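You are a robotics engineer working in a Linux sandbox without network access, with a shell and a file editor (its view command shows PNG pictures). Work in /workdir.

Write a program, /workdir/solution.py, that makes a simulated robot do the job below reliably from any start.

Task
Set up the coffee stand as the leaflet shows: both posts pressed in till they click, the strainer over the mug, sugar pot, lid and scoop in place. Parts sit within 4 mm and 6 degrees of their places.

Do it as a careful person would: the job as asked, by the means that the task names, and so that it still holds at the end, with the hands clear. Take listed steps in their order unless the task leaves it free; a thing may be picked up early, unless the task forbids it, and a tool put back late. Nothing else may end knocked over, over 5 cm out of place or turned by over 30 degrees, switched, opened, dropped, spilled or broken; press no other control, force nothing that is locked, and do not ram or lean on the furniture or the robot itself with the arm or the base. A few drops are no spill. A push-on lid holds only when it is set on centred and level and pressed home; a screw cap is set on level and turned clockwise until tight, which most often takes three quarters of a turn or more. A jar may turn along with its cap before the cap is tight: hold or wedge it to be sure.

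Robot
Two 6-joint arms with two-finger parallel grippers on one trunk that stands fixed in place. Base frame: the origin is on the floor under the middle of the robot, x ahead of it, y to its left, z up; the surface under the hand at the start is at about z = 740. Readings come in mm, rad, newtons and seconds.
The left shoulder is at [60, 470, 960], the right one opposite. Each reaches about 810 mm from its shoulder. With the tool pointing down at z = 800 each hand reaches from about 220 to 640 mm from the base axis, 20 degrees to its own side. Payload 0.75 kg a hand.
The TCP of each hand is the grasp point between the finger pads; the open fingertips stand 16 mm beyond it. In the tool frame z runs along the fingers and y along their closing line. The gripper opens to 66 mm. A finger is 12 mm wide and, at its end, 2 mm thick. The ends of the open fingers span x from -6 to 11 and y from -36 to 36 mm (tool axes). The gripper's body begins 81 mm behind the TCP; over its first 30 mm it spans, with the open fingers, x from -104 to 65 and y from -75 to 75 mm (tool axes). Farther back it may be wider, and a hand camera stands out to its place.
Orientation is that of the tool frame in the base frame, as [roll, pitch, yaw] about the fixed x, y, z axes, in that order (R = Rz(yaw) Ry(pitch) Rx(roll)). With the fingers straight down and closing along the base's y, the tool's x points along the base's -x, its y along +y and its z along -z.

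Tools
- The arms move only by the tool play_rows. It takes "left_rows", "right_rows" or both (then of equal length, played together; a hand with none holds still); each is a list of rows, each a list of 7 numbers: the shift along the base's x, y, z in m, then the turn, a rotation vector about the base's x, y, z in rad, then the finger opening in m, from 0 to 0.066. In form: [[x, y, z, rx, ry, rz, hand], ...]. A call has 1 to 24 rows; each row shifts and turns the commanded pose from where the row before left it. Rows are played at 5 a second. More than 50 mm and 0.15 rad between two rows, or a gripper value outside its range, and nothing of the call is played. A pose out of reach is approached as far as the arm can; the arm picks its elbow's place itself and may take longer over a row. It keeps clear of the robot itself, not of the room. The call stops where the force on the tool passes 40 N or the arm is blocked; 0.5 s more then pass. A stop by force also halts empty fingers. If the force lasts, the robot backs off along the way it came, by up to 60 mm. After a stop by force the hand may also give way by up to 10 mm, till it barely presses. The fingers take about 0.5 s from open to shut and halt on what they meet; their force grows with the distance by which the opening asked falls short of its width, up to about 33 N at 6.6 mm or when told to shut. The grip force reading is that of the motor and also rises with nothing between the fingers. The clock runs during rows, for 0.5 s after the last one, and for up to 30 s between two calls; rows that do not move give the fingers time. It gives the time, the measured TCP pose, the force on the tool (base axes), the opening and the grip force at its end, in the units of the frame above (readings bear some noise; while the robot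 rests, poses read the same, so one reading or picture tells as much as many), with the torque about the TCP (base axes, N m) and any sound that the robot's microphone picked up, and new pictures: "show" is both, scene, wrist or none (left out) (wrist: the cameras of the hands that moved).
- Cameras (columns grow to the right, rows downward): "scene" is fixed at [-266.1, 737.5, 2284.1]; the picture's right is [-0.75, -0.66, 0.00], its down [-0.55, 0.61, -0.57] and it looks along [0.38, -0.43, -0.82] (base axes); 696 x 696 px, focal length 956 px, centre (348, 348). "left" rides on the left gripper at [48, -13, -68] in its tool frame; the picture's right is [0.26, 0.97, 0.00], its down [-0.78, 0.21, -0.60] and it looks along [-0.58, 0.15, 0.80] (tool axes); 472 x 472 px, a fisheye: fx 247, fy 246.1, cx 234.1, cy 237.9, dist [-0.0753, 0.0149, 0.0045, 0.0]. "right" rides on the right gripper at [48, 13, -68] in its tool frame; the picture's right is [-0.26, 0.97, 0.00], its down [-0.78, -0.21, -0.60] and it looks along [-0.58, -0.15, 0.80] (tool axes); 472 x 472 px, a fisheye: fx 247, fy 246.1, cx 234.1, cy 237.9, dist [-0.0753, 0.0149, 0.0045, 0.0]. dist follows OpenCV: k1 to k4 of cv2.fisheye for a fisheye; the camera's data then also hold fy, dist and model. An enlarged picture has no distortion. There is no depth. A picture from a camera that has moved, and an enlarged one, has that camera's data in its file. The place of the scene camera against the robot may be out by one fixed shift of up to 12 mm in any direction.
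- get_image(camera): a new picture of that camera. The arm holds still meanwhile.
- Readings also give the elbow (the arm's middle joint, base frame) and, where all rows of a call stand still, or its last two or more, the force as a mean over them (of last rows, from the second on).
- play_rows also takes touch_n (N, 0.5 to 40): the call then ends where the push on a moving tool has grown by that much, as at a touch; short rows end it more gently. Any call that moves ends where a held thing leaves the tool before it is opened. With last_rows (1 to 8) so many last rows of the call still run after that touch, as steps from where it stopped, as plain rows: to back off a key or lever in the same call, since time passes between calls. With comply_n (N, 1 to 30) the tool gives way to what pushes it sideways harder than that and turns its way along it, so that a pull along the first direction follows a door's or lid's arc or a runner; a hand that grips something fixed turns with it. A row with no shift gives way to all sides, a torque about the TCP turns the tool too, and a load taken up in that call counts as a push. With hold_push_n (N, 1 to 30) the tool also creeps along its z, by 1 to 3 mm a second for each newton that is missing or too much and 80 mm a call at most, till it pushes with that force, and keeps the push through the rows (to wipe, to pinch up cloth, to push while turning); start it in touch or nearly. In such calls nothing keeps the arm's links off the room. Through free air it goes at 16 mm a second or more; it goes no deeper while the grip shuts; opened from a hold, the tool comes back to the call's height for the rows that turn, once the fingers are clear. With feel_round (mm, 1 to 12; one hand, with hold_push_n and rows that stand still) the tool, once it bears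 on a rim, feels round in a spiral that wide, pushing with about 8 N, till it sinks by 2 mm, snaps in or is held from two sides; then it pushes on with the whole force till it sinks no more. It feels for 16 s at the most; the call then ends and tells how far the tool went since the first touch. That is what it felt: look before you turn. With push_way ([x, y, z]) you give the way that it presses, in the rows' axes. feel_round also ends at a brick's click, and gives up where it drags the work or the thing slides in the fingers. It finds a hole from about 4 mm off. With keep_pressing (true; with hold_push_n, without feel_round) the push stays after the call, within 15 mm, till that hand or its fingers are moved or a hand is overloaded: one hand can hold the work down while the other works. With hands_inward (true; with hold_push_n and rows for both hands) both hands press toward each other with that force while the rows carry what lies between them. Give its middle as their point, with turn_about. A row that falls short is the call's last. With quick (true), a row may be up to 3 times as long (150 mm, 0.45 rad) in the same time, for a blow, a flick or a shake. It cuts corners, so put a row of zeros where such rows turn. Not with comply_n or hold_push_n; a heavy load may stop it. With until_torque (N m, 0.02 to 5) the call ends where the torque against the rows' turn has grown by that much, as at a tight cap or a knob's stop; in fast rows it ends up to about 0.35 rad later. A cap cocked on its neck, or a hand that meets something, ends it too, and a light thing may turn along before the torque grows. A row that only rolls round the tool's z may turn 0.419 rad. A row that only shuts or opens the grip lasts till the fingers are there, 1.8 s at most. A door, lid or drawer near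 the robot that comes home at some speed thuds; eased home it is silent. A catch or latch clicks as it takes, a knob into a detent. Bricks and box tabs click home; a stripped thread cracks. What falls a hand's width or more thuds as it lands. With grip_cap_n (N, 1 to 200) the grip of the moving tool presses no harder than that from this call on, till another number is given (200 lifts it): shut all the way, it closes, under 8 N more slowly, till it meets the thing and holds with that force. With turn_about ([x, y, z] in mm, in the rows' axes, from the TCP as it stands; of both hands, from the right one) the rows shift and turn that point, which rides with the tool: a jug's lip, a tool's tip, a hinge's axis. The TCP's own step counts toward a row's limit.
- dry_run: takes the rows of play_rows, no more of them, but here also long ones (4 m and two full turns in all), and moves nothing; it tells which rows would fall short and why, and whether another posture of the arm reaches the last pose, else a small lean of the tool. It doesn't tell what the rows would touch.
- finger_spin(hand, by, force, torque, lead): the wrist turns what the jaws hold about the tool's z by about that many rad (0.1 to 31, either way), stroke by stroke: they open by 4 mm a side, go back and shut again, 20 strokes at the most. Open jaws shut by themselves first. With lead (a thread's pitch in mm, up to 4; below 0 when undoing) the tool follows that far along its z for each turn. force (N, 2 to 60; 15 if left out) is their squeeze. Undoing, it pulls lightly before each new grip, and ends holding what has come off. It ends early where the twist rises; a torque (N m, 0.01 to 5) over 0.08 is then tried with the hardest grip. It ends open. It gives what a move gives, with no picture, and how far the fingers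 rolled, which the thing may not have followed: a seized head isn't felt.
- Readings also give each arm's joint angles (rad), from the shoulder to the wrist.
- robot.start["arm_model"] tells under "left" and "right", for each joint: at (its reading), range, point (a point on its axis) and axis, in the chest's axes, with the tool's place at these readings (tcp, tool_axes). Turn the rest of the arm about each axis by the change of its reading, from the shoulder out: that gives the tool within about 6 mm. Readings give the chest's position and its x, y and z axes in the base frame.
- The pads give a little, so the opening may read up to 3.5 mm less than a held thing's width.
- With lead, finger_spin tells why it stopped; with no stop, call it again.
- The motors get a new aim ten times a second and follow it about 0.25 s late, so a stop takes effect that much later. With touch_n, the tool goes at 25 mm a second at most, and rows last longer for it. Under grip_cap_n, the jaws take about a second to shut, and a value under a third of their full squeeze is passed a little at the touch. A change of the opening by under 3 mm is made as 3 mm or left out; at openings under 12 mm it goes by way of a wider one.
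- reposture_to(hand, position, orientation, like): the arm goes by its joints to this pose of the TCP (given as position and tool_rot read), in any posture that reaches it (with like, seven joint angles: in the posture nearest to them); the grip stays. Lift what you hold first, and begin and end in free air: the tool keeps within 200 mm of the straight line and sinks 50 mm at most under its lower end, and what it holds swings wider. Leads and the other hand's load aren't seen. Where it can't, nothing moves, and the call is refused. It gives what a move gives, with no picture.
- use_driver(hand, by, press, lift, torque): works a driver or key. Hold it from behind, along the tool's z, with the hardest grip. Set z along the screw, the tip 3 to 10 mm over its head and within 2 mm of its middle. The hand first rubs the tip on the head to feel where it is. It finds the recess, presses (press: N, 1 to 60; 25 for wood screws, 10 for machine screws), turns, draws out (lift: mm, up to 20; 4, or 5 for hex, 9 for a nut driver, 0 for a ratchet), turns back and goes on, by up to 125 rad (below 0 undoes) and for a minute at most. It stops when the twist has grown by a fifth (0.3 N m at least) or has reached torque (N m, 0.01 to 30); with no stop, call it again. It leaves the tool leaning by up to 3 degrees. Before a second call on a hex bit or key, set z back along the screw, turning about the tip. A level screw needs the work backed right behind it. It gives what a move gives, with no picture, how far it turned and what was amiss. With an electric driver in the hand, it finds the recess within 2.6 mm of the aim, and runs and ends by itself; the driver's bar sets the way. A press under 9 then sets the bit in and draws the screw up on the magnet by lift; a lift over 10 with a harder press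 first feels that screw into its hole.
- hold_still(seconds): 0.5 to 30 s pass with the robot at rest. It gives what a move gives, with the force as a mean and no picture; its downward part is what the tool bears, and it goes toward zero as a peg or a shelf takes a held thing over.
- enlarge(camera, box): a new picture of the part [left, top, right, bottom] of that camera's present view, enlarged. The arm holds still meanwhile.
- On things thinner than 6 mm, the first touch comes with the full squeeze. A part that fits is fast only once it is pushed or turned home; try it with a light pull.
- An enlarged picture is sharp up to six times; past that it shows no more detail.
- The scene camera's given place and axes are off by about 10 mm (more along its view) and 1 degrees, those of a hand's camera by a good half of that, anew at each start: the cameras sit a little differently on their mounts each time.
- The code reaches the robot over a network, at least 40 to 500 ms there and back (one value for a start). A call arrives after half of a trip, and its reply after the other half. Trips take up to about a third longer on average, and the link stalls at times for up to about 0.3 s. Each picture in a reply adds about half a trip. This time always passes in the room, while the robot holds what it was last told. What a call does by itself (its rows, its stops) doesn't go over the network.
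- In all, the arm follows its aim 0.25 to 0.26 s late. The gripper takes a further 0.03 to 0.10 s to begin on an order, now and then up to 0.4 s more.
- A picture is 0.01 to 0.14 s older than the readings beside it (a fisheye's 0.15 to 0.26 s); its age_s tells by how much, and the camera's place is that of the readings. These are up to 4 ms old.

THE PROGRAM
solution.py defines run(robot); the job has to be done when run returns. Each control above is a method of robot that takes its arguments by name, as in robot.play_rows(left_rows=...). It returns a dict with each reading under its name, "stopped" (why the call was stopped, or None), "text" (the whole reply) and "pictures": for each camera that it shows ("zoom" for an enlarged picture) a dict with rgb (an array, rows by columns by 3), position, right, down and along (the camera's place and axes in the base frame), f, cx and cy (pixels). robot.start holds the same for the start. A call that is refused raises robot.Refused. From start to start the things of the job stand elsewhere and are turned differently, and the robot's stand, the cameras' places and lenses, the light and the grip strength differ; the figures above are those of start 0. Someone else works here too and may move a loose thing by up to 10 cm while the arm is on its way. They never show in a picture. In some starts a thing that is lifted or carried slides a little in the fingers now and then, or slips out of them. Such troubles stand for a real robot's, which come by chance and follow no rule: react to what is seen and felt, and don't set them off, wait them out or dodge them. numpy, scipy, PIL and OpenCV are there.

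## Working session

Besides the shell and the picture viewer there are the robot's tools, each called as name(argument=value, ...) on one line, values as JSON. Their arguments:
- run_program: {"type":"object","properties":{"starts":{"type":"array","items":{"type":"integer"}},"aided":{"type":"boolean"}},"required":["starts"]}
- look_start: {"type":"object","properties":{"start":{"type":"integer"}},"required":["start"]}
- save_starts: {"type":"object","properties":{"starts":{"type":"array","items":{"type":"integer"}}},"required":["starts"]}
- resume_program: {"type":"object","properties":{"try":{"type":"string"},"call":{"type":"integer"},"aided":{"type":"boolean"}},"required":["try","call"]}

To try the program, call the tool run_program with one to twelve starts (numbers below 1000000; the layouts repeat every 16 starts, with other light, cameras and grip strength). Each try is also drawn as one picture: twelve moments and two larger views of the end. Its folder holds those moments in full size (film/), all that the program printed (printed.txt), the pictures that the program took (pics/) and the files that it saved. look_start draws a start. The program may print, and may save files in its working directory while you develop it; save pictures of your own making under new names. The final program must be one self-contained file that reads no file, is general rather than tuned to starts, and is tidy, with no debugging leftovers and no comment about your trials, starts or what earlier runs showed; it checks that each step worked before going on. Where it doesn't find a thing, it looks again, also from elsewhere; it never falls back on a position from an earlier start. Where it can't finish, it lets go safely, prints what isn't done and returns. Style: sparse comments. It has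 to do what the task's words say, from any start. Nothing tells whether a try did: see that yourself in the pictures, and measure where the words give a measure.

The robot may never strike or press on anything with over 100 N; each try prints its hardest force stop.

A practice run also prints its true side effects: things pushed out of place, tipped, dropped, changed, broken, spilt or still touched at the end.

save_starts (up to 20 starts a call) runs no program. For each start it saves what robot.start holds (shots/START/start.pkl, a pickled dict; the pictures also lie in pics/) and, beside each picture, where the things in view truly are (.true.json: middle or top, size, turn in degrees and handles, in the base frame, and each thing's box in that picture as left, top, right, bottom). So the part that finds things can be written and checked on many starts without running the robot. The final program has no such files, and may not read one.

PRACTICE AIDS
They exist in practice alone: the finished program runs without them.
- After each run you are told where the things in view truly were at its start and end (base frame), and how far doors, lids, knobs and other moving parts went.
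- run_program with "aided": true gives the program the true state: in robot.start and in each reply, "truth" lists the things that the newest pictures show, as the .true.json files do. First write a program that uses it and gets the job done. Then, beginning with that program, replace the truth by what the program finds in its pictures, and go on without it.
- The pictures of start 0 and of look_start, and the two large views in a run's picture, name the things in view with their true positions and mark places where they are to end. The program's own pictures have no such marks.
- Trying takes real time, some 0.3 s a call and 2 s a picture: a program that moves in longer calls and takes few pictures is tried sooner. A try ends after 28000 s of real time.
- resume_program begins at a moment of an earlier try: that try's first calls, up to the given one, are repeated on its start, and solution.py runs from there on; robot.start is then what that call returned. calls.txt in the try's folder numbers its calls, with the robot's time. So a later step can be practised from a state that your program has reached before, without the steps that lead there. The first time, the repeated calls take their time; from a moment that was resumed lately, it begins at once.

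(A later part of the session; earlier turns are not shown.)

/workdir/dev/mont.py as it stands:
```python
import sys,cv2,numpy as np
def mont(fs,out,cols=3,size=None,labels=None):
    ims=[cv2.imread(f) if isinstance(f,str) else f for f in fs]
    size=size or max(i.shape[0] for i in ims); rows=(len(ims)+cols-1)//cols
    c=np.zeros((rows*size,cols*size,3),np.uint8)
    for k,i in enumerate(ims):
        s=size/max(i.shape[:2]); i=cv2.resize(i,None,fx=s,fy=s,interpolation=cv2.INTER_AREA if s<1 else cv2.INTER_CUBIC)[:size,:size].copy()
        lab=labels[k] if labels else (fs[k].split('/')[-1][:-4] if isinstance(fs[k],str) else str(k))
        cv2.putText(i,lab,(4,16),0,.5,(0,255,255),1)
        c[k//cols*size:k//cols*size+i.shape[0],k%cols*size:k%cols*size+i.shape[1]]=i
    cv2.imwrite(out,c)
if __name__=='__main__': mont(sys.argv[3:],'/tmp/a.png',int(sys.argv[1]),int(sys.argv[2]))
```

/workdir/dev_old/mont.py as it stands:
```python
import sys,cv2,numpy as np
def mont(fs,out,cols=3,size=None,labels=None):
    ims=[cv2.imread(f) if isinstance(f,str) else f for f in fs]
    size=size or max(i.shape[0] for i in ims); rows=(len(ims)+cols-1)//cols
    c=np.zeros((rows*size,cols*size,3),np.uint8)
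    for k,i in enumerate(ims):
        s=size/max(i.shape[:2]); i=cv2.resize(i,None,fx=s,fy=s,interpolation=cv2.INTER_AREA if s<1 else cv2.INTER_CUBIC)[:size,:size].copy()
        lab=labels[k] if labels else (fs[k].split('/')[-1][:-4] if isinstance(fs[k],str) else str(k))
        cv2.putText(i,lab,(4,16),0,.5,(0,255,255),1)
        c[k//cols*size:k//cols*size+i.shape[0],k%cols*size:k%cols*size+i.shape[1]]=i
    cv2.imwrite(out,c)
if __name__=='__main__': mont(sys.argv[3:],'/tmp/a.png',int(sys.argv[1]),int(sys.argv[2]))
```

```bash
cd /workdir && cat src/f_world.py
```

```text
# ---------------------------------------------------------------- what is where

ARM_DOUBT = np.r_[np.array([1.0, 0.9, 0.9, 2, 2, 2.2]) * DEG, 5, 5, 5, np.full(3, 0.45 * DEG)]
LYING, FALLEN, LEANING = (8, 8, 1, 0.01, 0.01, 0.2), (8, 8, 2, 0.08, 0.08, 0.2), (13, 13, 13, 0.22, 0.22, 0.22)
HANGING = pose(p=(0, 0, TABLE_Z + BEAKER_TOP))
TABLE_TONE = np.array([130, 160, 173])


class Thing:
    """A part or an obstacle. T is its pose in the room or, while it is held, in the tool's frame."""

    def __init__(self, name, kind, slot):
        self.name, self.kind, self.slot = name, kind, slice(slot, slot + 6)
        self.T, self.rest, self.holder = None, None, None
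        self.support, self.seat, self.depth, self.grip = None, None, 0.0, None
        self.last, self.goal, self.quality = None, None, 0.0
        self.fast, self.astray, self.tight = False, False, False

    @property
    def pose(self):
        return self.holder.tool @ self.T if self.holder else self.T

    @property
    def middle(self):
        return apply(self.pose, self.kind.mid)

    @property
    def cloud(self):
        return apply(self.pose, self.kind.cloud)

    @property
    def done(self):
        return bool(self.goal) and self.goal.holds(self, 6 if self.fast else 3.5) and self.fast == self.goal.clicks

    @property
    def snug(self):
        return self.done and self.goal.holds(self, 6, 3.5)

    def level(self):
        """Lays it on its rest, which fixes its height and tilt."""
        if self.rest is not None:
            self.T = flat_pose(*self.T[:2, 3], 0, yaw_of(self.T @ inv(self.rest))) @ self.rest


class World:
    """A Kalman filter over both arms' calibration and the poses of all things."""

    def __init__(self, arms):
        self.arms = arms
        kinds = dict(base=BASE, leaflet=LEAFLET, block=BLOCK, beaker=BEAKER, rest=REST, mug=MUG, pot=POT, lid=LID,
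                     scoop=SCOOP, post_a=POST, post_b=POST, yoke=YOKE, strainer=STRAINER)
        self.things = [Thing(name, kind, 24 + 6 * k) for k, (name, kind) in enumerate(kinds.items())]
        vars(self).update({thing.name: thing for thing in self.things})
        self.parts, self.posts = self.things[5:], [self.post_a, self.post_b]
        self.P = np.diag(np.r_[ARM_DOUBT, ARM_DOUBT, np.ones(6 * len(kinds))] ** 2)

    def known(self, *but):
        return [thing for thing in self.things if thing.T is not None and thing not in but]

    @contextlib.contextmanager
    def supposing(self):
        """Undoes afterwards all that is learnt meanwhile."""
        states = [(owner, dict(vars(owner))) for owner in (self, *self.arms, *self.things)]
        self.P = self.P.copy()
        yield
        for owner, state in states:
            vars(owner).update(state)

    def room(self, *but):
        return Room(np.vstack([PLATFORM.cloud] + [thing.cloud for thing in self.known(*but) if not thing.holder]))

    def tie(self, index, H, sigmas):
        """Makes these states follow H times the others, give or take sigmas."""
        rows = H @ self.P
        own = rows @ H.T + np.diag(np.square(sigmas))
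        self.P[index], self.P[:, index] = rows, rows.T
        self.P[index, index] = own

    def put(self, thing, T, doubt=(3, 3, 3, 0.03, 0.03, 0.05), rest=None, holder=None, support=None, by=None):
        """Sets a pose anew; the doubt counts against its support, or against the arm by which it is known."""
        thing.T, thing.rest, thing.holder, thing.support = T, rest, holder, support
        thing.seat = inv(support.T) @ T if support else None
        H = np.zeros((6, len(self.P)))
        if support:
            H[:, support.slot] = np.eye(6)
            H[:3, support.slot][:, 3:] = np.cross(np.eye(3), T[:3, 3] - support.T[:3, 3]).T
        elif by:
            first = 12 * self.arms.index(by)
            H[:, first:first + 6] = by.jacobian(by.q, T[:3, 3])
        self.tie(thing.slot, H, doubt)

    def slacken(self, thing, by):
        """Leaves room for a thing to have shifted and turned: a held one between the pads."""
        A = np.eye(6)
        A[:3, 3:] = np.cross(np.eye(3), thing.T[:3, 3] * bool(thing.holder)).T
        self.P[thing.slot, thing.slot] += A @ np.diag(np.square(by)) @ A.T

    def loosen(self, thing, by=(0.4, 0.4, 0.4, 0.004, 0.004, 0.004)):
        """Leaves room for the arm's own small errors, which change from one posture to the next."""
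        if thing.support and thing.support.T is not None:
            play = 0.06 if thing.kind is SCOOP and thing.depth == PEG else 0.01
            T = thing.goal.settled(thing.T) if thing.done else thing.support.T @ thing.seat
            doubt = np.array([1, 1, 0.5, play, play, 0.03]) * (0.3 if thing.fast else 1)
            self.put(thing, T, doubt, thing.rest, support=thing.support)
        self.P[thing.slot, thing.slot] += np.diag(np.square(by))
        if thing.rest is not None:
            thing.level()
            self.tie(slice(thing.slot.start + 2, thing.slot.start + 5), np.zeros((3, len(self.P))), [0.7, 0.004, 0.004])

    def drift(self, arm):
        first = 12 * self.arms.index(arm)
        self.P[first:first + 6, first:first + 6] += np.diag(np.square([0.001, 0.0015, 0.0015, 0.002, 0.002, 0.002]))

    def reseat(self):
        for thing in self.known():
            if thing.support and thing.support.T is not None:
                thing.T = thing.support.pose @ thing.seat

    def slopes(self, view, thing, point):
        """How the thing's pose against the camera changes with the filter's state."""
        H = np.zeros((6, len(self.P)))
        first, R = 12 * self.arms.index(view.arm), view.tool[:3, :3]
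        if thing and not thing.holder:
            H[:, first:first + 6] = -view.arm.jacobian(view.q, point)
        H[:3, first + 6:first + 9] = -R
        H[:, first + 9:first + 12] = -np.vstack([np.cross(R.T, point - view.eye).T, R])
        if thing:
            H[:, thing.slot] = np.kron(np.eye(2), R if thing.holder else np.eye(3))
        return H

    def absorb(self, H, S, change, cov):
        gain = self.P @ H.T @ np.linalg.inv(S)
        self.P = self.P - gain @ (S - cov) @ gain.T
        self.P = (self.P + self.P.T) / 2
        step = gain @ change
        for arm, x in zip(self.arms, step[:24].reshape(2, 12)):
            arm.offsets, arm.camera = arm.offsets + x[:6], nudged(arm.camera, x[6:])
        for thing in self.known():
            thing.T = nudged(thing.T, step[thing.slot])

    def scenery(self, view, *but):
        """The bodies that may hide a thing or show behind it."""
        bodies = [(fingers(round(view.opening, 1)), view.tool), (PLATFORM.shape, np.eye(4))]
        for thing in self.known(*but):
            if not thing.holder or thing.holder is view.arm:
                bodies.append((thing.kind.shape, view.tool @ thing.T if thing.holder else thing.T))
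        return bodies

    def sight_fingers(self, view):
        """Calibrates the camera's place on the hand."""
        view.locate()
        H = self.slopes(view, None, view.tool[:3, 3])
        S = H @ self.P @ H.T + np.diag(np.square([0.15, 0.15, 0.15, 0.004, 0.004, 0.004]))
        tips, fits = fingers(round(view.opening, 1), 0, 30), []
        depth = math.sqrt(view.T[:3, 2] @ S[:3, :3] @ view.T[:3, 2])
        for k in (-1.6, -0.8, 0, 0.8, 1.6) if depth > 1 else (0,):
            T = shifted(view.tool, view.T[:3, 2] * k * depth)
            if depth > 1:
                T = slide(view, tips, T, [], 4 * depth)[0]
            for reaches in ((14, 8), (5, 3)):
                fit = refine(view, tips, T, view.tool, S, [(fingers(round(view.opening, 1), 30), T)], reaches)
                T = fit.T
            fits.append(fit)
        fit = max(fits, key=lambda f: f.quality)
        if fit.quality > 0.45:
            self.absorb(H, S, between(view.tool, fit.T), fit.cov)
        return fit.quality

    def predict(self, view, thing):
        """Where the view should show the thing, the slopes of that, and its covariance."""
        view.locate()
        T = view.tool @ thing.T if thing.holder else thing.T
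        H = self.slopes(view, thing, T[:3, 3])
        sight = apply(T, thing.kind.mid) - view.eye
        blur = norm(sight) / view.f
        floor = np.diag(np.square(np.r_[np.full(3, 0.05 + 0.2 * blur), np.full(3, (0.1 + 0.3 * blur) / thing.kind.radius)]))
        floor[:3, :3] += np.outer(sight, sight) * ((0.2 + 0.3 * blur) / thing.kind.radius) ** 2
        return T, H, H @ self.P @ H.T + floor

    def match(self, view, thing, starts=()):
        """The best fit of the thing near where it is expected."""
        T, _, S = self.predict(view, thing)
        others = self.scenery(view, thing)
        scale = view.f / max(30.0, (apply(T, thing.kind.mid) - view.eye) @ view.T[:3, 2])
        doubt = math.sqrt(np.trace(S[:3, :3]) / 2 + np.trace(S[3:, 3:]) * norm(thing.kind.mid) ** 2 / 3)
        starts = list(starts) or [T]
        if doubt * scale > 4:
            starts.append(slide(view, thing.kind.shape, starts[0], others, 3 * doubt)[0])
        reaches = (22, 12, 7, 4) if doubt * scale > 8 else (12, 7, 4) if doubt * scale > 2 else (7, 4, 3)
        fits = [refine(view, thing.kind.shape, start, T, S, others, reaches) for start in starts]
        return max(fits, key=lambda f: f.quality * min(1.0, f.cover / 25))

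    def sight(self, view, thing, starts=(), least=0.5, gate=40):
        """Takes in what the view shows of the thing. True: seen. False: not where it was. None: hidden."""
        if not thing.holder:
            self.loosen(thing)
        fit = self.match(view, thing, starts)
        if fit.quality < 0.8 and fit.cover >= 12 and not starts and not thing.fast:
            before, level, far = self.P.copy(), thing.rest is not None, 14 if fit.quality < 0.5 and thing is self.base else 3
            self.slacken(thing, (far, far, 1, 0.005, 0.005, 0.06) if level else (2, 2, 2, 0.04, 0.04, 0.06))
            second = self.match(view, thing)
            if second.quality > max(fit.quality + 0.12, 0.6) and second.cover > 0.7 * fit.cover:
                fit = second
            else:
                self.P = before
        thing.quality = fit.quality
        thing.fit = fit  # dbg
        if fit.cover < 12:
            return None
        T, H, S = self.predict(view, thing)
        change = between(T, fit.T)
        if change @ np.linalg.solve(S, change) > gate:
            if thing.holder or fit.quality < 0.85 or fit.cover < 40:
                return False
            self.P[thing.slot, thing.slot] += np.outer(change, change)
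            T, H, S = self.predict(view, thing)
        if fit.quality < least:
            return False
        self.absorb(H, S, change, fit.cov)
        if thing.support and thing.support.T is not None:
            thing.seat = inv(thing.support.T) @ thing.T
        elif thing.astray and thing.rest is None and not thing.holder:
            self.ground(thing)
        self.reseat()
        return True

    def ground(self, thing):
        """A fallen thing that comes near the table touches it."""
        lowest = thing.cloud[thing.cloud[:, 2].argmin()]
        if lowest[2] < TABLE_Z + 11:
            H = np.zeros((1, len(self.P)))
            H[0, thing.slot] = np.r_[Z, np.cross(lowest - thing.T[:3, 3], Z)]
            S = H @ self.P @ H.T + 0.3
            share = S / (S + 1.5)
            self.absorb(H, S, share[0] * (TABLE_Z - lowest[2]), (1 - share) * S)

    def turn_over(self, view, thing):
        """Turns a thing half round its axis, if the view shows it so."""
        def turn():
            thing.T, thing.rest, thing.seat = (None if T is None else T @ pose(rot_z(PI)) for T in (thing.T, thing.rest, thing.seat))

        fits = []
        for _ in range(2):
            with self.supposing():
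                self.slacken(thing, (2, 2, 2, 0.04, 0.04, 0.04))
                fits.append(self.match(view, thing))
            turn()
        note("  sides", *[f"{f.quality:.2f}/{f.cover:.0f}" for f in fits])
        if min(fit.cover for fit in fits) > 60 and fits[1].quality > max(0.8, fits[0].quality + 0.03):
            turn()

    def aim_handle(self, thing, views):
        """Turns a round thing so that its handle lies where the views show it, and tells how plain that is."""
        yaws = wrap(np.arange(72) * 5 * DEG)
        spine = np.vstack([apply(part.at, np.outer([0.4, 1, 1.6], part.mid)) for part in thing.kind.handle])
        spine = np.vstack([spine @ rot_z(yaw).T for yaw in yaws])
        score = np.zeros(len(yaws))
        for view in views:
            T = self.predict(view, thing)[0]
            P = apply(T, spine)
            uv, far = view.project(P), np.linalg.norm(P - view.eye, axis=1)
            clear = cast([(thing.kind.shape[:1], T)] + self.scenery(view, thing), view.eye, unit(P - view.eye))[0] > far - 2
            ij = np.clip(uv.astype(int), 0, view.size - 1)
            value = (view.score(uv, thing.kind.handle[0].paint[0]) - 0.3) * clear * view.inside(uv)
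            value *= np.where(value > 0, self.unexplained(view, thing)[ij[:, 1], ij[:, 0]], 1)
            score += value.reshape(len(yaws), -1).mean(1)
        score = (2 * score + np.roll(score, 1) + np.roll(score, -1)) / 4
        if score.max() > score[0] + 0.12:
            thing.T = thing.T @ pose(rot_z(yaws[score.argmax()]))
            thing.seat = inv(thing.support.T) @ thing.T if thing.support else None
            axis = np.r_[0, 0, 0, thing.T[:3, 2]]
            self.P[thing.slot, thing.slot] += np.outer(axis, axis) * 0.1 ** 2
        return score.max()

    def unexplained(self, view, thing):
        """For each pixel, how far no known thing accounts for it (0 to 1)."""
        view.locate()
        grid = np.arange(2, view.size, 4.0)
        uv = np.stack(np.meshgrid(grid, grid), -1).reshape(-1, 2)
        bodies = self.scenery(view, thing)
        _, paint, _, owner = cast(bodies, view.eye, view.rays(uv))
        ground = view.on_plane(uv, TABLE_Z + 20)
        blind = (owner == 0) | (owner == 1) | (np.abs(ground[:, 0] - 560) > 440) | (np.abs(ground[:, 1] + 50) > 720)
        blind |= np.isin(owner, [k for k, (shape, _) in enumerate(bodies) if shape is LEAFLET.shape])

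        def spread(mask):
            mask = cv2.dilate(mask.reshape(len(grid), -1).astype(np.uint8), np.ones((3, 3), np.uint8))
            return cv2.resize(mask, (view.size, view.size), interpolation=cv2.INTER_NEAREST)

        taken = spread(blind).astype(np.float32)
        for p in set(paint[owner > 1]):
            suits = view.S[..., p] if p != STEEL else 1 - view.S[..., [WOOD, PINE, RED]].max(-1)
            taken = np.maximum(taken, spread((paint == p) & (owner > 1)) * cv2.dilate(suits, np.ones((3, 3), np.uint8)))
        return 1 - taken

    def candidates(self, view, thing, rests, near=None, count=3):
        """The best few poses, all unlike, at which the thing's colours lie on unexplained pixels, as (score, pose)."""
        if not rests:
            return []
        kind, free, found, best = thing.kind, self.unexplained(view, thing), [], []
< truncated 84 characters >t8), cv2.MORPH_CLOSE, np.ones((5, 5)))
        _, _, stats, centres = cv2.connectedComponentsWithStats(mask)
        for k, rest in itertools.product(np.argsort(-stats[1:, 4])[:5] + 1, rests):
            spot = view.on_plane(centres[k:k + 1], apply(rest, kind.mid)[2])[0]
            span = kind.radius * view.f / norm(spot - view.eye) / (unit(spot - view.eye) @ view.T[:3, 2]) ** 2
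            if 0.03 * span ** 2 + 15 < stats[k, 4] < 25 * span ** 2 and (near is None or norm((spot - near)[:2]) < 200):
                found += correlate(view, free, kind, rest, spot, kind.yaws(rest, 15), span, stats[k])
        for score, T in sorted(found, key=lambda c: -c[0]):
            if len(best) < count and all((np.abs(between(T, U)) > [12, 12, 12, 0.5, 0.5, 0.5]).any() for _, U in best):
                best.append((score, T))
        return best

    def find(self, thing, views, rest, near, least, doubt=LYING):
        """Searches the views for the thing lying so, and takes the best find that scores over least into the filter."""
        best, level = (least, None, None), rest if doubt is LYING else None
        for view in views:
            for score, T in self.candidates(view, thing, [rest], near):
                if score + 0.95 > best[0]:
                    with self.supposing():
                        self.put(thing, T, doubt, level)
                        fit = self.match(view, thing)
                    best = max(best, (score + fit.quality * min(1.0, fit.cover / 30), fit.T, view), key=lambda b: b[0])
            if best[0] > 1.62:
                break

        def take_in():
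            self.put(thing, T, (40, 40, *doubt[2:]), level)
            return self.sight(first, thing, [T], 0.35)

        _, T, first = best
        with self.supposing():
            found = first and take_in()
        if found:
            take_in()
            for view in views:
                if view is not first and self.trusts(view, thing):
                    self.sight(view, thing)
            if thing.kind.handle:
                self.aim_handle(thing, views)
        return bool(found)

    def trusts(self, view, thing):
        """A view that is hardly calibrated yet has to show most of the thing, or the fit may slide along an edge."""
        if np.trace(self.predict(view, thing)[2][:3, :3]) < 12 ** 2:
            return True
        fit = self.match(view, thing)
        return fit.quality > 0.8 and fit.length > 3.5 * thing.kind.radius

    def find_seated(self, thing, views, spots):
        """Tries each of the spots for the thing, and takes it to be in the one that fits best."""
        def seat(spot):
            self.put(thing, spot.T, (1, 1, 1, 0.02, 0.02, 0.1), support=spot.support)
            thing.depth = spot.depth
            fits = [self.match(view, thing) for view in views]
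            return sum(f.quality * f.cover for f in fits) / (10 + sum(f.cover for f in fits))

        with self.supposing():
            scores = [seat(spot) for spot in spots]
        note("  seated", thing.name, np.round(scores, 2).tolist())
        if max(scores, default=0) > 0.62:
            seat(spots[np.argmax(scores)])
        return max(scores, default=0) > 0.62

    def sockets(self, *supports):
        """The free holes of the peg block and of the base that take a post."""
        spots = [Spot(flat_pose(x, 0, BLOCK_TOP - PEG), self.block, PEG) for x in BLOCK_SPOTS]
        spots += [Spot(flat_pose(*hole, BASE_TOP - PEG), self.base, PEG, 0.5) for hole in POST_SPOTS]
        feet = [thing.T[:3, 3] for thing in self.known() if thing.kind in (POST, SCOOP) and not thing.holder]
        return [spot for spot in spots if spot.support in supports and spot.support.T is not None
                and all(norm(spot.T[:3, 3] - foot) > 15 for foot in feet)]

    def look_for(self, thing, views, near=None, least=1.0):
        """Searches the views for a thing that lies as things of its kind do at first."""
        if thing is self.leaflet:
            return self.find_leaflet(views)
        if thing.astray and thing.rest is None:
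            return False
        if thing.kind is POST:
            return self.find_seated(thing, views, self.sockets(self.block))
        if thing is self.strainer:
            return self.find_in_beaker(views, near, least)
        return self.find(thing, views, thing.kind.rests[0], near, least, (8, 8, 8, 0.15, 0.15, 0.2) if thing is self.yoke else LYING)

    def find_in_beaker(self, views, near, least):
        """The beaker's bare steel hardly shows, so it is found by the strainer that hangs in it."""
        self.beaker.T, before = None, self.beaker.T
        found = self.find(self.strainer, views, HANGING, near, least)
        self.beaker.T = before
        if found:
            self.hang_strainer()
        return found

    def hang_strainer(self):
        self.put(self.beaker, flat_pose(*self.strainer.T[:2, 3], TABLE_Z))
        self.strainer.depth = SOCK

    def find_all(self, views):
        """Searches the views for all that is not known yet, the big things first."""
        for thing in (self.base, self.leaflet, self.block, self.post_a, self.post_b, self.yoke, self.strainer, self.pot,
                      self.lid, self.mug, self.rest, self.scoop):
            if thing.T is None:
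                self.look_for(thing, views)

    def find_leaflet(self, views):
        """Tries the tent card at all places along the back of the table, for where blue gives way to its white face."""
        def contrast(place, gap):
            rim = [((-130, y, 0), (0.44, 0, 0.9), -X) for y in range(-195, 196, 26)]
            rim += [((130 * (u - 1), 210 * side, 266 * u), -side * Y, side * Y) for u in (0.05, 0.15, 0.3) for side in (1, -1)]
            edge, inward, outward = np.array(rim).transpose(1, 0, 2)
            P, turn = np.array([edge + gap * inward, edge + gap * outward]), place[:, 2, None, None]
            P = np.stack([place[:, 0, None, None] + P[..., 0] * np.cos(turn) - P[..., 1] * np.sin(turn),
                          place[:, 1, None, None] + P[..., 0] * np.sin(turn) + P[..., 1] * np.cos(turn),
                          TABLE_Z + P[..., 2] + 0 * turn], -1)
            total = 0
            for view, warmth in zip(views, warmths):
                uv = view.project(P)
                ij = np.clip(uv.astype(int), 0, view.size - 1)
                value = np.where(view.inside(uv), warmth[ij[..., 1], ij[..., 0]], np.nan)
                total = total + np.nansum((value[:, 0] - value[:, 1]) * (view.score(uv[:, 0], WHITE) + 0.2), 1)
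            return total

        warmths, best = [], np.array([870, 50, 0])
        for view in views:
            view.locate()
            L, a, b = np.moveaxis(tones(view.rgb), -1, 0)
            warmths.append(np.where(L > -0.9, step_up(a - b, -0.3, -0.05), np.nan))
        for counts, step, gap in (((8, 18, 8), (16, 25, 0.07), 20), ((5, 5, 5), (4, 6, 0.015), 7)):
            places = best + np.array(list(itertools.product(*(range(-n, n + 1) for n in counts)))) * step
            scores = contrast(places, gap)
            best = places[scores.argmax()]
        self.leaflet.worth = scores.max()  # dbg
        if scores.max() > 4:
            self.put(self.leaflet, flat_pose(*best[:2], TABLE_Z, best[2]), rest=LEAFLET.rests[0])
        return self.leaflet.T is not None


class Inquiry:
    """Finds out from several views how a lost part has come to rest: in one of the spots, on the table or anyhow.

    A guess is a pose with its doubt."""

    def __init__(self, world, thing, spots):
        self.world, self.thing, self.spots, self.guess = world, thing, spots, None
        self.rests = thing.kind.rests + [HANGING] * (thing is world.strainer)

    def spot_at(self, T):
        return next((spot for spot in self.spots if norm((spot.T - T)[:3, 3]) < 5 and tilt_of(T) < 0.2), None)

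    def rest_at(self, T):
        return next((rest for rest in self.rests if rest[2, :3] @ T[2, :3] > 0.997 and abs(rest[2, 3] - T[2, 3]) < 3), None)

    def share_sunk(self, T):
        """How much of the thing would be within the table, the base or the peg block."""
        P = apply(T, self.thing.kind.cloud)
        sunk = P[:, 2] < TABLE_Z - 4
        for solid in {self.world.base, self.world.block}.intersection(self.world.known()):
            Q = apply(inv(solid.T), P)
            sunk |= (np.abs(Q - solid.kind.mid) < np.ptp(solid.kind.hull, axis=0) / 2 - 3).all(1)
        return sunk.mean()

    def colour_gain(self, view):
        """By how much the colours within the thing's outline suit it better than what lies behind it."""
        thing = self.thing
        P = thing.cloud[::len(thing.kind.cloud) // 400 + 1]
        uv, rays, others = view.project(P), unit(P - view.eye), self.world.scenery(view, thing)
        _, paint, _, owner = cast([(thing.kind.shape, thing.T)] + others, view.eye, rays)
        gain = view.score(uv, paint) - view.score(uv, cast(others, view.eye, rays)[1])
        return (gain * view.inside(uv) * (owner == 0)).mean()

    def weigh(self, guess, views):
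        """Fits a guess to the views. Gives its merit, how strongly each view speaks for it, and the bettered guess."""
        w, thing, votes = self.world, self.thing, {}
        with w.supposing():
            w.put(thing, *guess)
            for view in views * min(2, len(views)):
                fit = w.match(view, thing)
                T, H, S = w.predict(view, thing)
                change = between(T, fit.T)
                surprise = min(50.0, change @ np.linalg.solve(S, change))
                if fit.quality > 0.3 and fit.cover > 12 and surprise < 50:
                    w.absorb(H, S, change, fit.cov)
                    w.slacken(thing, (0.7, 0.7, 0.7, 0.005, 0.005, 0.005))
                edges = (fit.quality - 0.3 - surprise / 200) * fit.length / (5 * thing.kind.radius)
                votes[view] = edges + 0.5 * self.colour_gain(view)
            T = thing.T
        credit = 0.07 if self.spot_at(T) else 0.07 * (self.rest_at(T) is not None) - self.share_sunk(T)
        return np.mean(list(votes.values())) + credit, list(votes.values()), (T, guess[1])

    def guesses(self, view, close):
        w, thing, kind = self.world, self.thing, self.thing.kind
        heading = rot_z(yaw_of(thing.last.T)) if thing.last else np.eye(3)
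        found = [(pose(R, spot.T[:3, 3]), (1.5, 1.5, 1, 0.05, 0.05, 0.15)) for spot in self.spots
                 for R in [spot.T[:3, :3], heading][:1 + bool(kind.fold)] if view.inside(view.project(spot.T[:3, 3]))]
        raised = [shifted(rest, BASE_TOP * Z) for rest in kind.rests + kind.falls]
        for rests, doubt in ((self.rests, LYING), (kind.falls, FALLEN), (raised, LEANING), (kind.leanings * close, LEANING)):
            found += [(T, doubt) for _, T in w.candidates(view, thing, rests)]
        return found

    def consider(self, views, close):
        """Keeps the guess that suits the views best, new ones being drawn from the first. Gives the views' votes."""
        def ranked(guesses, views):
            return sorted((self.weigh(guess, views) for guess in guesses), key=lambda result: -result[0])

        results = ranked(self.guesses(views[0], close) + [self.guess] * bool(self.guess), views[:1])
        if results and close:
            results = ranked([guess for _, _, guess in results[:5]] + [self.guess] * bool(self.guess), views)
            (T, doubt), mid = results[0][2], self.thing.kind.mid
            twins = [(T @ pose(rotv(PI * axis), mid) @ pose(p=-mid), doubt) for axis in (X, Y, Z)]
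            results = sorted(results + ranked(twins, views), key=lambda result: -result[0])
        self.results = results  # dbg
        merit, votes, guess = results[0] if results else (-1, [], None)
        self.guess = guess if merit > 0 else self.guess
        return votes if merit > 0 else []

    def conclude(self, views):
        w, thing, T = self.world, self.thing, self.guess[0]
        if thing is w.yoke and T[2, 2] < 0:
            T = T @ pose(rotv(PI * X), YOKE_TOP * Z)
        spot, rest, room = self.spot_at(T), self.rest_at(T), w.room()
        w.put(thing, T, (2, 2, 2, 0.05, 0.05, 0.05), None if spot else rest, support=spot and spot.support)
        P = thing.cloud
        buried = (room.heights[room.cells(P)] - P[:, 2]).max()
        thing.depth = spot.depth if spot else min(buried, SOCK) * (buried > 12 and rest is None)
        if thing.rest is HANGING:
            w.hang_strainer()
        for view in views:
            w.sight(view, thing)
        if thing.kind.handle:
            w.aim_handle(thing, views)


def correlate(view, free, kind, rest, spot, yaws, span, blob):
    """Slides the kind's picture, at each yaw, over a blob and gives the best place for each."""
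    cell = max(1.0, span / 18)
    half, home = 23, view.project(spot)
    reach = int(min(22, max(blob[2:4]) / 2 / cell * 0.6 + 6 + 10 * (blob[4] < 0.3 * span ** 2)))
    grid = np.arange(-half - reach, half + reach + 1) * cell
    uv = home + np.stack(np.meshgrid(grid, grid), -1)
    ij = np.clip(uv.astype(int), 0, view.size - 1)
    valid = (free[ij[..., 1], ij[..., 0]] * view.inside(uv, 0)).astype(np.float32)
    S = view.S[ij[..., 1], ij[..., 0]]
    D, found = view.rays(uv[reach:-reach, reach:-reach].reshape(-1, 2)), []

    size = (fft.next_fast_len(len(grid), True),) * 2
    spectra = fft.rfft2(np.moveaxis(np.dstack([S, np.ones_like(valid)]), -1, 0) * valid, size)

    def total(*terms):
        product = sum(spectrum * fft.rfft2(mask.astype(np.float32), size).conj() for spectrum, mask in terms)
        return fft.irfft2(product, size)[:2 * reach + 1, :2 * reach + 1]

    for yaw in yaws:
        T = pose(rot_z(yaw) @ rest[:3, :3])
        T[:3, 3] = spot - T[:3, :3] @ kind.mid
        _, paint, _, owner = cast([(kind.shape, T)], view.eye, D)
        paint = np.where(owner == 0, paint, -1).reshape(2 * half + 1, -1)
        inside = (paint >= 0).astype(np.uint8)
        if inside.sum() < 10:
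            continue
        ring = cv2.dilate(inside, np.ones((5, 5), np.uint8)) - inside
        score = total(*[(1.6 * spectra[p] - 0.6 * spectra[-1], paint == p) for p in set(paint[paint >= 0])])
        score /= 0.3 * inside.sum() + 0.7 * total((spectra[-1], inside))
        _, best, _, corner = cv2.minMaxLoc(score - total((spectra[kind.paint], ring)) / ring.sum())
        there = view.on_plane([home + (np.array(corner) - reach) * cell], spot[2])[0]
        found.append((best, shifted(T, there - spot)))
    return found


def balance_white(arm, views):
    """Scales the camera's colours so that the table has its usual tone."""
    pixels = np.vstack([view.raw[:view.size // 2:4, ::4].reshape(-1, 3) for view in views]).astype(np.float32)
    blue = pixels[(pixels[:, 2] > 1.12 * pixels[:, 0]) & (pixels[:, 2] > 0.92 * pixels[:, 1]) & (pixels[:, 1] > 60)]
    if len(blue) > 500:
        arm.white = TABLE_TONE / np.median(blue, 0)
    for view in views:
        view.develop()
```

```bash
cd /workdir && cat dev/lib.py | head -120; cat dev/sub.py; cat dev/plans.sh
```

```text
import sys,json,glob,pickle,time,os
for f in sorted(glob.glob('/workdir/src/[a-z]_*.py')): exec(compile(open(f).read(),f,'exec'))
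sys.path.insert(0,'/workdir/dev')
from mont import mont
np.set_printoptions(suppress=True,linewidth=200,precision=2)
NAMES={'stand base':'base','coffee scoop':'scoop','enamel mug':'mug','sugar pot':'pot','sugar pot lid':'lid','ring yoke':'yoke','flannel strainer':'strainer','turned post':'post','strainer beaker':'beaker','yoke rest':'rest','peg block':'block'}
def note(*a): pass
def truths(s):
    th={}
    for f in glob.glob(f'/workdir/shots/{s%16}/pics/*.true.json'):
        for t in json.load(open(f))['things']: th[(t['name'],round(t['centre'][1]))]=t
    return list(th.values())
def compare(w,tr):
    o=[]
    for t in w.things:
        n=t.name.split('_')[0]
        if t.T is None: o.append(f'{t.name}:MISSING'); continue
        c=[x for x in tr if NAMES.get(x['name'])==n]
        if not c: continue
        m=apply(t.pose,{'mug':(0,-10,28),'strainer':(0,-24,-24)}.get(n,t.kind.mid)); x=min(c,key=lambda x:norm(m-x['centre'])); e=m-x['centre']
        yaw=yaw_of(t.pose) if n!='scoop' else math.atan2(t.pose[1,0],t.pose[0,0])
        f=2 if n=='scoop' else t.kind.fold; ey=wrap((yaw-x['yaw']*DEG)*f)/f/DEG if f else 0
        o.append(f'{t.name[:6]} {norm(e[:2]):.1f}'+(f'z{e[2]:.0f}' if abs(e[2])>1.5 else '')+(f'@{ey:.0f}' if abs(ey)>1.5 else '')+('!!' if norm(e)>5 or abs(ey)>6 else ''))
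    return ' '.join(o)
def draw(w,v,k=2,things=None):
    v.locate(); im=cv2.resize(v.raw[:,:,::-1],None,fx=k,fy=k,interpolation=cv2.INTER_CUBIC); op=round(v.opening,1)
    items=[(t.kind.shape,v.tool@t.T if t.holder else t.T,w.scenery(v,t)) for t in (things or w.known()) if not t.holder or t.holder is v.arm]+[(fingers(op,0,30),v.tool,[(fingers(op,30),v.tool)]+w.scenery(v)[1:])]
    for parts,T,oth in items:
        o=Outline(v,parts,T,oth)
        if len(o)<2: continue
        o.search(4); m,t=o.match(T,2)
        for u,mm,tt,ww in zip(o.uv,m,t,o.weight):
            cv2.circle(im,tuple(int(a) for a in (u*k-.5)*16),18,(0,255,0) if abs(mm)<1.5 and tt/ww>.25 else ((0,0,255) if ww>.9 else (0,200,255)),-1,cv2.LINE_AA,4)
    return im
def mkarms(s=0):
    class R: start=pickle.load(open(f'/workdir/shots/{s%16}/start.pkl','rb'))
    return [Arm(R,h) for h in ('left','right')]
def mkview(arms,rec):
    side,tag,q,op,f,c,raw=rec; a=arms[side=='right']; a.q,a.opening=q,op; v=View(dict(f=f,cx=c[0],cy=c[1],rgb=raw),a); v.tag=tag; return v
def truth_world(s):
    arms=mkarms(s); w=World(arms); tr={}
    for t in truths(s): tr.setdefault(NAMES.get(t['name']),[]).append(t)
    def P(t,z=740): return flat_pose(*t['centre'][:2],z,t['yaw']*DEG)
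    def at(th,T,mid,c): w.put(th,shifted(T,(np.array(c)-apply(T,mid))*[1,1,0]))
    for n in ('base','pot','lid','rest'):
        if n in tr: w.put(getattr(w,n),P(tr[n][0]))
    t=tr['mug'][0]; at(w.mug,P(t),(0,-10,28),t['centre'])
    t=tr['strainer'][0]; at(w.strainer,P(t,820),(0,-24,-24),t['centre']); w.put(w.beaker,flat_pose(*w.strainer.T[:2,3],740))
    t=tr['yoke'][0]; w.put(w.yoke,P(t,t['centre'][2]-6))
    t=tr['scoop'][0]; at(w.scoop,P(t,0)@SCOOP.rests[0],SCOOP.mid,t['centre'])
    a,b=sorted(tr['post'],key=lambda t:t['centre'][1]); w.put(w.post_a,P(a,748)); w.put(w.post_b,P(b,748))
    d=np.subtract(b['centre'],a['centre']); w.put(w.block,flat_pose(*a['centre'][:2],740,math.atan2(d[1],d[0])))
    w.put(w.leaflet,flat_pose(875,60,740))
    return w
def survey_file(s): return pickle.load(open(f'/workdir/runs/00{8+(s>7)}_start{s}/views.pkl','rb'))
def seen_world(s):
    w=World(mkarms(s)); T=survey_file(s)[1]
    for t in w.things: w.put(t,T[t.name])
    if w.scoop.T[2,1]<0: w.scoop.T=w.scoop.T@pose(rot_z(PI))
    w.post_a.depth=w.post_b.depth=14; w.strainer.depth=60
    return w
def topview(w,k=.55,extra=()):
    im=np.full((int(640*k),int(1150*k),3),235,np.uint8); f=lambda P:np.c_[(600-P[:,1])*k,(830-P[:,0])*k].astype(int)
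    for a in w.arms:
        for r in (590,690): cv2.circle(im,tuple(f(a.shoulder[None])[0].tolist()),int(r*k),(200,200,200),1)
    col=dict(base=(60,100,170),leaflet=(150,150,150),block=(90,190,210),beaker=(120,120,120),rest=(90,190,210),mug=(170,60,20),pot=(0,0,200),lid=(0,0,120),scoop=(0,150,0),post_a=(0,0,0),post_b=(0,0,0),yoke=(30,70,140),strainer=(160,0,160))
    for t in w.known():
        P=t.cloud
        if t.name=='base': P=P[(P[:,2]<760)|(np.abs(t.kind.cloud[:,1]+56)<1)]; P=P[P[:,2]>745]
        for u in f(P): cv2.circle(im,tuple(u.tolist()),0,col[t.name])
    for P in extra:
        for u in f(P): cv2.circle(im,tuple(u.tolist()),1,(255,0,0))
    return im
def dbg(run): return pickle.load(open(glob.glob(f'/workdir/runs/*{run}')[-1]+'/dbg.pkl','rb'))
def aims(run):
    S=dbg(run); arms=dict(zip(('left','right'),mkarms())); C={}; out=[]; last={}; bias={}
    for i,(n,k,r,p) in enumerate(S['replies']):
        if n=='reposture_to': C[k['hand']]=pose(Rotation.from_euler('xyz',k['orientation']).as_matrix(),k['position']); arms[k['hand']].note(r); last[k['hand']]=(arms[k['hand']].inverse(C[k['hand']]),arms[k['hand']].q)
        if n!='play_rows': continue
        for side,a in arms.items():
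            if side+'_rows' in k and C.get(side) is not None:
                for row in k[side+'_rows']: C[side]=nudged(C[side],np.r_[np.array(row[:3])*1000,row[3:6]])
                a.note(r)
                if r['stopped']: C[side]=a.read
                elif 'hold_push_n' in k: C[side]=None; continue
                nxt=S['replies'][i+1] if i+1<len(S['replies']) else [0]; cam=nxt[0]=='enlarge' and nxt[1]['camera']==side
                if cam: bias[side]=between(a.read,camera_of(nxt[3]['zoom'])@inv(CAMERAS[side]))
                a.q=a.inverse(nudged(a.read,bias.get(side,np.zeros(6))))
                aim=a.inverse(C[side]); out.append(dict(i=i+1,side=side,aim=aim,q=a.q,aim0=last[side][0],q0=last[side][1],rows=len(k[side+'_rows']),stopped=r['stopped'],cam=cam,force=a.force,t=r['clock'],arm=a)); last[side]=(aim,a.q)
    return out
def snap(run,call,name=None,k=0):
    run=glob.glob(f'/workdir/runs/*{run}')[-1]; S=_cache.setdefault(run,None) or _cache.__setitem__(run,pickle.load(open(run+'/dbg.pkl','rb'))) or _cache[run]
    s=[s for s in S['snaps'] if s[0]==call and name in (None,s[1])][k]; call,name,side,q,op,f,c,st,fit,r=s
    arms=mkarms(); w=World(arms); w.P=st['P'].astype(float)
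    for a,x in zip(arms,st['arms']): a.offsets,a.camera,a.white,a.q,a.opening,a.grip=x
    for t in w.things:
        t.T,t.rest,h,sup,t.seat,t.depth=st['things'][t.name]; t.holder=h and arms[h=='right']; t.support=sup and getattr(w,sup)
        if h: t.holder.held=t
    a=arms[side=='right']; keep=a.q,a.opening; a.q,a.opening=q,op
    v=View(dict(f=f,cx=c[0],cy=c[1],rgb=cv2.imread(sorted(glob.glob(f'{run}/pics/*_zoom.png'),key=lambda f:int(f.split('/')[-1].split('_')[0]))[sum(x[0]=='enlarge' for x in S['replies'][:call])-1])[:,:,::-1].copy()),a); a.q,a.opening=keep
    t=getattr(w,name); t.fitT=fit
    return w,v,t
_cache={}

def show(items,cols=3,size=600,fit=True):
    ims=[];labs=[]
    for it in items:
        w,v,t=snap(*it)
        if fit: t.T=inv(v.tool)@t.fitT if t.holder else t.fitT
        ims.append(draw(w,v,2,[t])); labs.append(' '.join(map(str,it)))
    mont(ims,'/tmp/a.png',cols,size,labs)
def loose(w,v,t,T=None,shape=None,sig=(4,4,4,.1,.1,.1),n=6):
    v.locate(); T=t.fitT if T is None else T; S=np.diag(np.square(sig)); oth=w.scenery(v,t); rng=np.random.default_rng(0)
    return max((refine(v,shape or t.kind.shape,shifted(T,rng.normal(size=3)*1.5*(k>0)),T,S,oth,(20,12,7,4)) for k in range(n)),key=lambda f:f.quality)
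def restore(st):
    arms=mkarms(); w=World(arms); w.P=st['P'].astype(float)
    for a,x in zip(arms,st['arms']): a.offsets,a.camera,a.white,a.q,a.opening,a.grip=x
    for t in w.things:
        t.T,t.rest,h,sup,t.seat,t.depth=st['things'][t.name]; t.holder=h and arms[h=='right']; t.support=sup and getattr(w,sup)
        if h: t.holder.held=t
def sub(p,*pairs):
    p='/workdir/'+p; s=open(p).read()
    for a,b in zip(pairs[::2],pairs[1::2]):
        assert s.count(a)==1,(p,a,s.count(a))
        s=s.replace(a,b)
    open(p,'w').write(s)
def cut(p,a,b,new):
    p='/workdir/'+p; s=open(p).read(); assert s.count(a)==1,(a,s.count(a)); i=s.index(a); j=s.index(b,i+1) if b else len(s)
    open(p,'w').write(s[:i]+new+s[j:])
cd /workdir; export OMP_NUM_THREADS=1 OPENBLAS_NUM_THREADS=1
python3 dev/t_plan.py "list($1)[::2]" > /tmp/p0 2>&1 & python3 dev/t_plan.py "list($1)[1::2]" > /tmp/p1 2>&1; wait; sort -n /tmp/p0 /tmp/p1 > /tmp/plans
```

```bash
cd /workdir && cat src/d_view.py
```

```text
# ---------------------------------------------------------------- pictures

PAINT_TONES = np.array([[0, -0.21, 0.08], [-0.5, 0.42, -0.35], [-0.1, 0.17, -0.42], [-0.7, 1.1, -0.05], [0, 0, -0.04],
                        [-1.6, -0.04, 0], [-1.1, -0.25, 0.45], [-1.5, 0.3, -0.25], [-0.2, -0.17, 0.08], [-0.4, 0.08, -0.12]])


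def step_up(x, lo, hi):
    return np.clip((x - lo) / (hi - lo), 0, 1)


def tones(rgb):
    """Log brightness, log red/green and log blue/green."""
    log = np.log(rgb + 8)
    return np.stack([np.log((rgb.mean(-1) + 8) / 170), log[..., 0] - log[..., 1], log[..., 2] - log[..., 1]], -1)


def paint_scores(rgb):
    """How well each colour suits each paint, from 0 to 1."""
    L, a, b = np.moveaxis(tones(rgb), -1, 0)
    warm = a - b
    yellow = step_up(-b - 0.25 * a, -0.02, 0.1)
    S = np.empty(L.shape + (10,), np.float32)
    S[..., TABLE] = step_up(-warm, -0.06, 0.08) * step_up(-b, -0.5, -0.35) * step_up(L, -1.7, -1.2)
    S[..., WOOD] = step_up(a, 0.03, 0.2) * np.maximum(yellow, step_up(-a, -0.4, -0.25)) * step_up(a + 0.55 * b, 0.0, 0.08)
    S[..., PINE] = step_up(-b, 0.05, 0.2) * step_up(a, -0.05, 0.04) * step_up(-a - 0.55 * b, -0.08, 0.02)
    S[..., RED] = step_up(a, 0.1, 0.5) * (1 - yellow * step_up(-a, -1.1, -0.8))
    S[..., WHITE] = step_up(warm, -0.26, -0.12) * step_up(-warm, -0.4, -0.25) * step_up(L, -1.2, -0.8)
    S[..., BLACK] = step_up(-np.abs(warm), -0.45, -0.25) * step_up(-L, 0.55, 1.0)
    S[..., NAVY] = step_up(b, 0.17, 0.3) * step_up(-L, 0.2, 0.5)
    S[..., HOLE] = step_up(-L, 0.5, 1.0)
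    S[..., STEEL] = 0.5
    S[..., SHADE] = step_up(warm, -0.2, -0.08) * step_up(-warm, -0.6, -0.4)
    return S


class View:
    """An enlarged picture from a hand camera, whose pose (x right, y down, z ahead) follows the calibration."""

    def __init__(self, picture, arm):
        self.arm, self.q, self.opening = arm, arm.q.copy(), arm.opening
        self.f, self.centre = picture["f"], np.array([picture["cx"], picture["cy"]])
        self.raw = picture["rgb"]
        self.size = len(self.raw)
        self.develop()
        self.locate()

    def develop(self):
        self.rgb = cv2.GaussianBlur(self.raw.astype(np.float32), (0, 0), 0.7) * np.float32(self.arm.white)
        self.S = paint_scores(self.rgb)

    def locate(self):
        self.tool = self.arm.tool_at(self.q)
        self.T = self.tool @ self.arm.camera

    @property
    def eye(self):
        return self.T[:3, 3]

    def project(self, P):
        C = (P - self.eye) @ self.T[:3, :3]
        return self.centre + self.f * C[..., :2] / np.maximum(C[..., 2:], 1.0)

    def rays(self, uv):
        uv = (np.asarray(uv, float) - self.centre) / self.f
        return unit(np.c_[uv, np.ones(len(uv))]) @ self.T[:3, :3].T

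    def on_plane(self, uv, z):
        D = self.rays(uv)
        return self.eye + D * ((z - self.eye[2]) / np.minimum(D[:, 2], -0.05))[:, None]

    def inside(self, uv, margin=2):
        return ((uv > margin) & (uv < self.size - margin)).all(-1)

    def sample(self, uv):
        uv = (uv - 0.5).astype(np.float32)
        return cv2.remap(self.rgb, uv[..., 0], uv[..., 1], cv2.INTER_LINEAR, borderMode=cv2.BORDER_REPLICATE)

    def score(self, uv, paint):
        ij = np.clip(uv.astype(int), 0, self.size - 1)
        return self.S[ij[..., 1], ij[..., 0], paint]


class Outline:
    """The edges of a body that a view should show, with the paint on either side of each."""

    def __init__(self, view, parts, T, others=(), pixels=6.0, margin=2):
        self.view = view
        local_eye = apply(inv(T), view.eye)
        gap = np.min([norm(local_eye - apply(p.at, p.mid)) for p in parts])
        self.step = float(np.clip(pixels * gap / view.f, 0.8, 8))
        L, W = edge_points(parts, local_eye, self.step)
        P = apply(T, L)
        uv = view.project(P)
        along = view.project(P + 0.1 * W @ T[:3, :3].T) - uv
        keep = view.inside(uv, margin) & ((P - view.eye) @ view.T[:3, 2] > 10)
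        self.id = np.flatnonzero(keep)
        L, P, uv, n = L[keep], P[keep], uv[keep], unit(along[keep])[:, ::-1] * [1, -1]
        depth = np.linalg.norm(P - view.eye, axis=1)
        off = n * np.clip(0.3 * view.f / depth, 0.4, 1.2)[:, None]
        hits = cast([(parts, T)] + list(others), view.eye, view.rays(np.vstack([uv - off, uv + off])))
        t, paint, normal, owner = (h.reshape(2, len(P), *h.shape[1:]) for h in hits)
        t = np.minimum(t, 1e4)
        seen = ((owner == 0) & (np.abs(t - depth) < 4)).any(0) & (t > depth - 4).all(0)
        seen &= ~((owner > 0) & (t < depth - 1)).any(0)
        crease = np.abs((normal[0] * normal[1]).sum(1)) < 0.9
        jump = np.abs(t[0] - t[1]) > 4
        differ = paint[0] != paint[1]
        keep = seen & (differ | crease | jump)
        self.id, self.L, self.uv, self.n, self.paint = self.id[keep], L[keep], uv[keep], n[keep], paint[:, keep]
        self.own = owner[:, keep] == 0
        self.outward = self.own[0] * 1.0 - self.own[1]
        self.bold = differ[keep]
        self.weight = np.where(differ, 1.0, np.where(jump, 0.45, 0.25))[keep]

    def __len__(self):
        return len(self.L)

    def search(self, reach):
        """The three likeliest edges across each point: their offsets in pixels and their strengths."""
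        s = np.arange(-reach - 3, reach + 4.0)
        uv = self.uv[:, None] + self.n[:, None] * s[:, None]
        side = self.n[:, None, ::-1] * [1.3, -1.3]
        F = (self.view.sample(uv) + self.view.sample(uv + side) + self.view.sample(uv - side)) / 3
        G = F[:, 4:-2] - F[:, 2:-4]
        grey = G.mean(2)
        grad = np.sqrt(0.5 * grey ** 2 + 1.5 * ((G - grey[..., None]) ** 2).sum(2))
        change = tones(F[:, 5:-1]) - tones(F[:, 1:-5])
        expected = PAINT_TONES[self.paint[1]] - PAINT_TONES[self.paint[0]]
        cue = expected * np.where(np.isin(self.paint, (BLACK, HOLE, NAVY)).any(0)[:, None], 1, [0.1, 1, 1])
        agree = (change * unit(cue)[:, None]).sum(2)
        gate = np.where(self.bold[:, None], 0.1 + 0.9 * step_up(agree, -0.04, 0.08), 1)
        S = paint_scores(F)
        k = np.arange(len(self))
        first, second = S[k, :, self.paint[0]], S[k, :, self.paint[1]]
        for own, suits in zip(self.own, (np.maximum(first[:, :-6], first[:, 1:-5]),
                                         np.maximum(second[:, 6:], second[:, 5:-1]))):
            gate = gate * np.where(own[:, None], 0.4 + 0.6 * suits, 0.6 + 0.4 * suits)
        mid, before, after = grad[:, 1:-1], grad[:, :-2], grad[:, 2:]
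        peak = (mid >= before) & (mid > after) & self.view.inside(uv[:, 4:-4], 1)
        sharp = mid / (F[:, 4:-4].mean(2) + 30)
        power = peak * gate[:, 1:-1] * sharp ** 2 / (sharp ** 2 + 0.04 ** 2) * (0.6 + 0.4 * step_up(sharp, 0, 0.25))
        where = s[4:-4] + 0.5 * (before - after) / np.minimum(before - 2 * mid + after, -1e-6)
        best = np.argsort(-power, axis=1)[:, :3]
        self.found, self.power = where[k[:, None], best], power[k[:, None], best]

    def match(self, T, sigma, swell=0.0):
        """Distance from each point of the body at T to its likeliest edge, and the trust in that edge."""
        now = ((self.view.project(apply(T, self.L)) - self.uv) * self.n).sum(1) + swell * self.outward
        miss = self.found - now[:, None]
        trust = self.power / (1 + (miss / sigma) ** 2) ** 2
        k = np.arange(len(self)), trust.argmax(1)
        return miss[k], trust[k] * self.weight

    def slopes(self, T):
        P = apply(T, self.L)
        C = (P - self.view.eye) @ self.view.T[:3, :3]
        g = np.c_[self.n, -(self.n * C[:, :2]).sum(1) / C[:, 2]] * self.view.f / C[:, 2:] @ self.view.T[:3, :3].T
        return np.c_[g, np.cross(P - T[:3, 3], g), self.outward]

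    def overlap(self, shifts, gap):
        """For each shift in the picture, how well the paints on both sides of the edges agree."""
        k = np.flatnonzero(self.bold)
        k = k[::len(k) // 150 + 1]
        if len(k) < 5:
            return np.zeros(len(shifts))
        total = 0
        for i, sign in ((0, -1), (1, 1)):
            uv = self.uv[k] + shifts[:, None]
            here = self.view.score(uv + sign * gap * self.n[k], self.paint[i, k])
            there = self.view.score(uv - sign * gap * self.n[k], self.paint[i, k])
            counts = np.where(self.own[i, k], 1.0, 0.4) * self.view.inside(uv)
            total = total + ((here - 0.6 * there) * counts).mean(1)
        return total / 1.4


class Fit:
    """A pose with its covariance. Quality is the share of the outline found; that has cover points and a length in mm."""

    def __init__(self, T, cov=None, quality=0.0, cover=0.0, step=0.0):
        self.T, self.cov, self.quality, self.cover, self.length = T, cov, quality, cover, cover * step


def slide(view, parts, T, others, reach, margin=2):
    """Moves the body across the picture, by up to reach mm, to where its colours agree best."""
    outline = Outline(view, parts, T, others, margin=margin)
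    if len(outline) < 8:
        return T, 0.0
    middle = apply(T, outline.L.mean(0))
    depth = (middle - view.eye) @ view.T[:3, 2]
    span = reach * view.f / depth
    best = np.zeros(2)
    for stride, count in ((max(span / 12, 1.5), 12), (max(span / 36, 1.0), 3)):
        grid = np.arange(-count, count + 1) * stride
        shifts = best + np.stack(np.meshgrid(grid, grid), -1).reshape(-1, 2)
        shifts = shifts[np.linalg.norm(shifts, axis=1) < span * 1.1 + 2]
        scores = outline.overlap(shifts, max(2.0, 0.8 * stride)) - 0.03 * (shifts ** 2).sum(1) / span ** 2
        best = shifts[scores.argmax()]
    ray = view.rays([view.project(middle) + best])[0]
    return shifted(T, view.eye + ray * norm(middle - view.eye) - middle), scores.max()


def refine(view, parts, T, prior, cov, others, reaches=(12, 7, 4)):
    """The pose whose outline lies best on the view's edges; the prior with its covariance holds it back.

    Light makes outlines swell or shrink by a pixel or so. That is fitted too, lest it be taken for nearness."""
    stiff, swell = block_diag(np.linalg.inv(cov), 1 / 0.7 ** 2), 0.0
    for reach in reaches:
        outline = Outline(view, parts, T, others)
        if len(outline) < 6:
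            return Fit(T)
        outline.search(reach)
        for sigma in np.geomspace(reach * 0.7, max(1.0, reach * 0.25), 6):
            miss, trust = outline.match(T, sigma, swell)
            J = outline.slopes(T)
            trust = trust * min(1.0, 150 / len(outline)) / (0.6 * sigma) ** 2
            info = stiff + J.T @ (J * trust[:, None])
            step = np.linalg.solve(info, stiff @ np.r_[between(T, prior), -swell] + J.T @ (miss * trust))
            T, swell = nudged(T, step[:6]), float(np.clip(swell + step[6], -1.5, 1.5))
    miss, trust = outline.match(T, 2.0, swell)
    weight = outline.weight ** 2
    found = np.minimum(trust / outline.weight / 0.45, 1) * (np.abs(miss) < 2)
    return Fit(T, np.linalg.inv(info)[:6, :6], found @ weight / weight.sum(), weight.sum(), outline.step)
```

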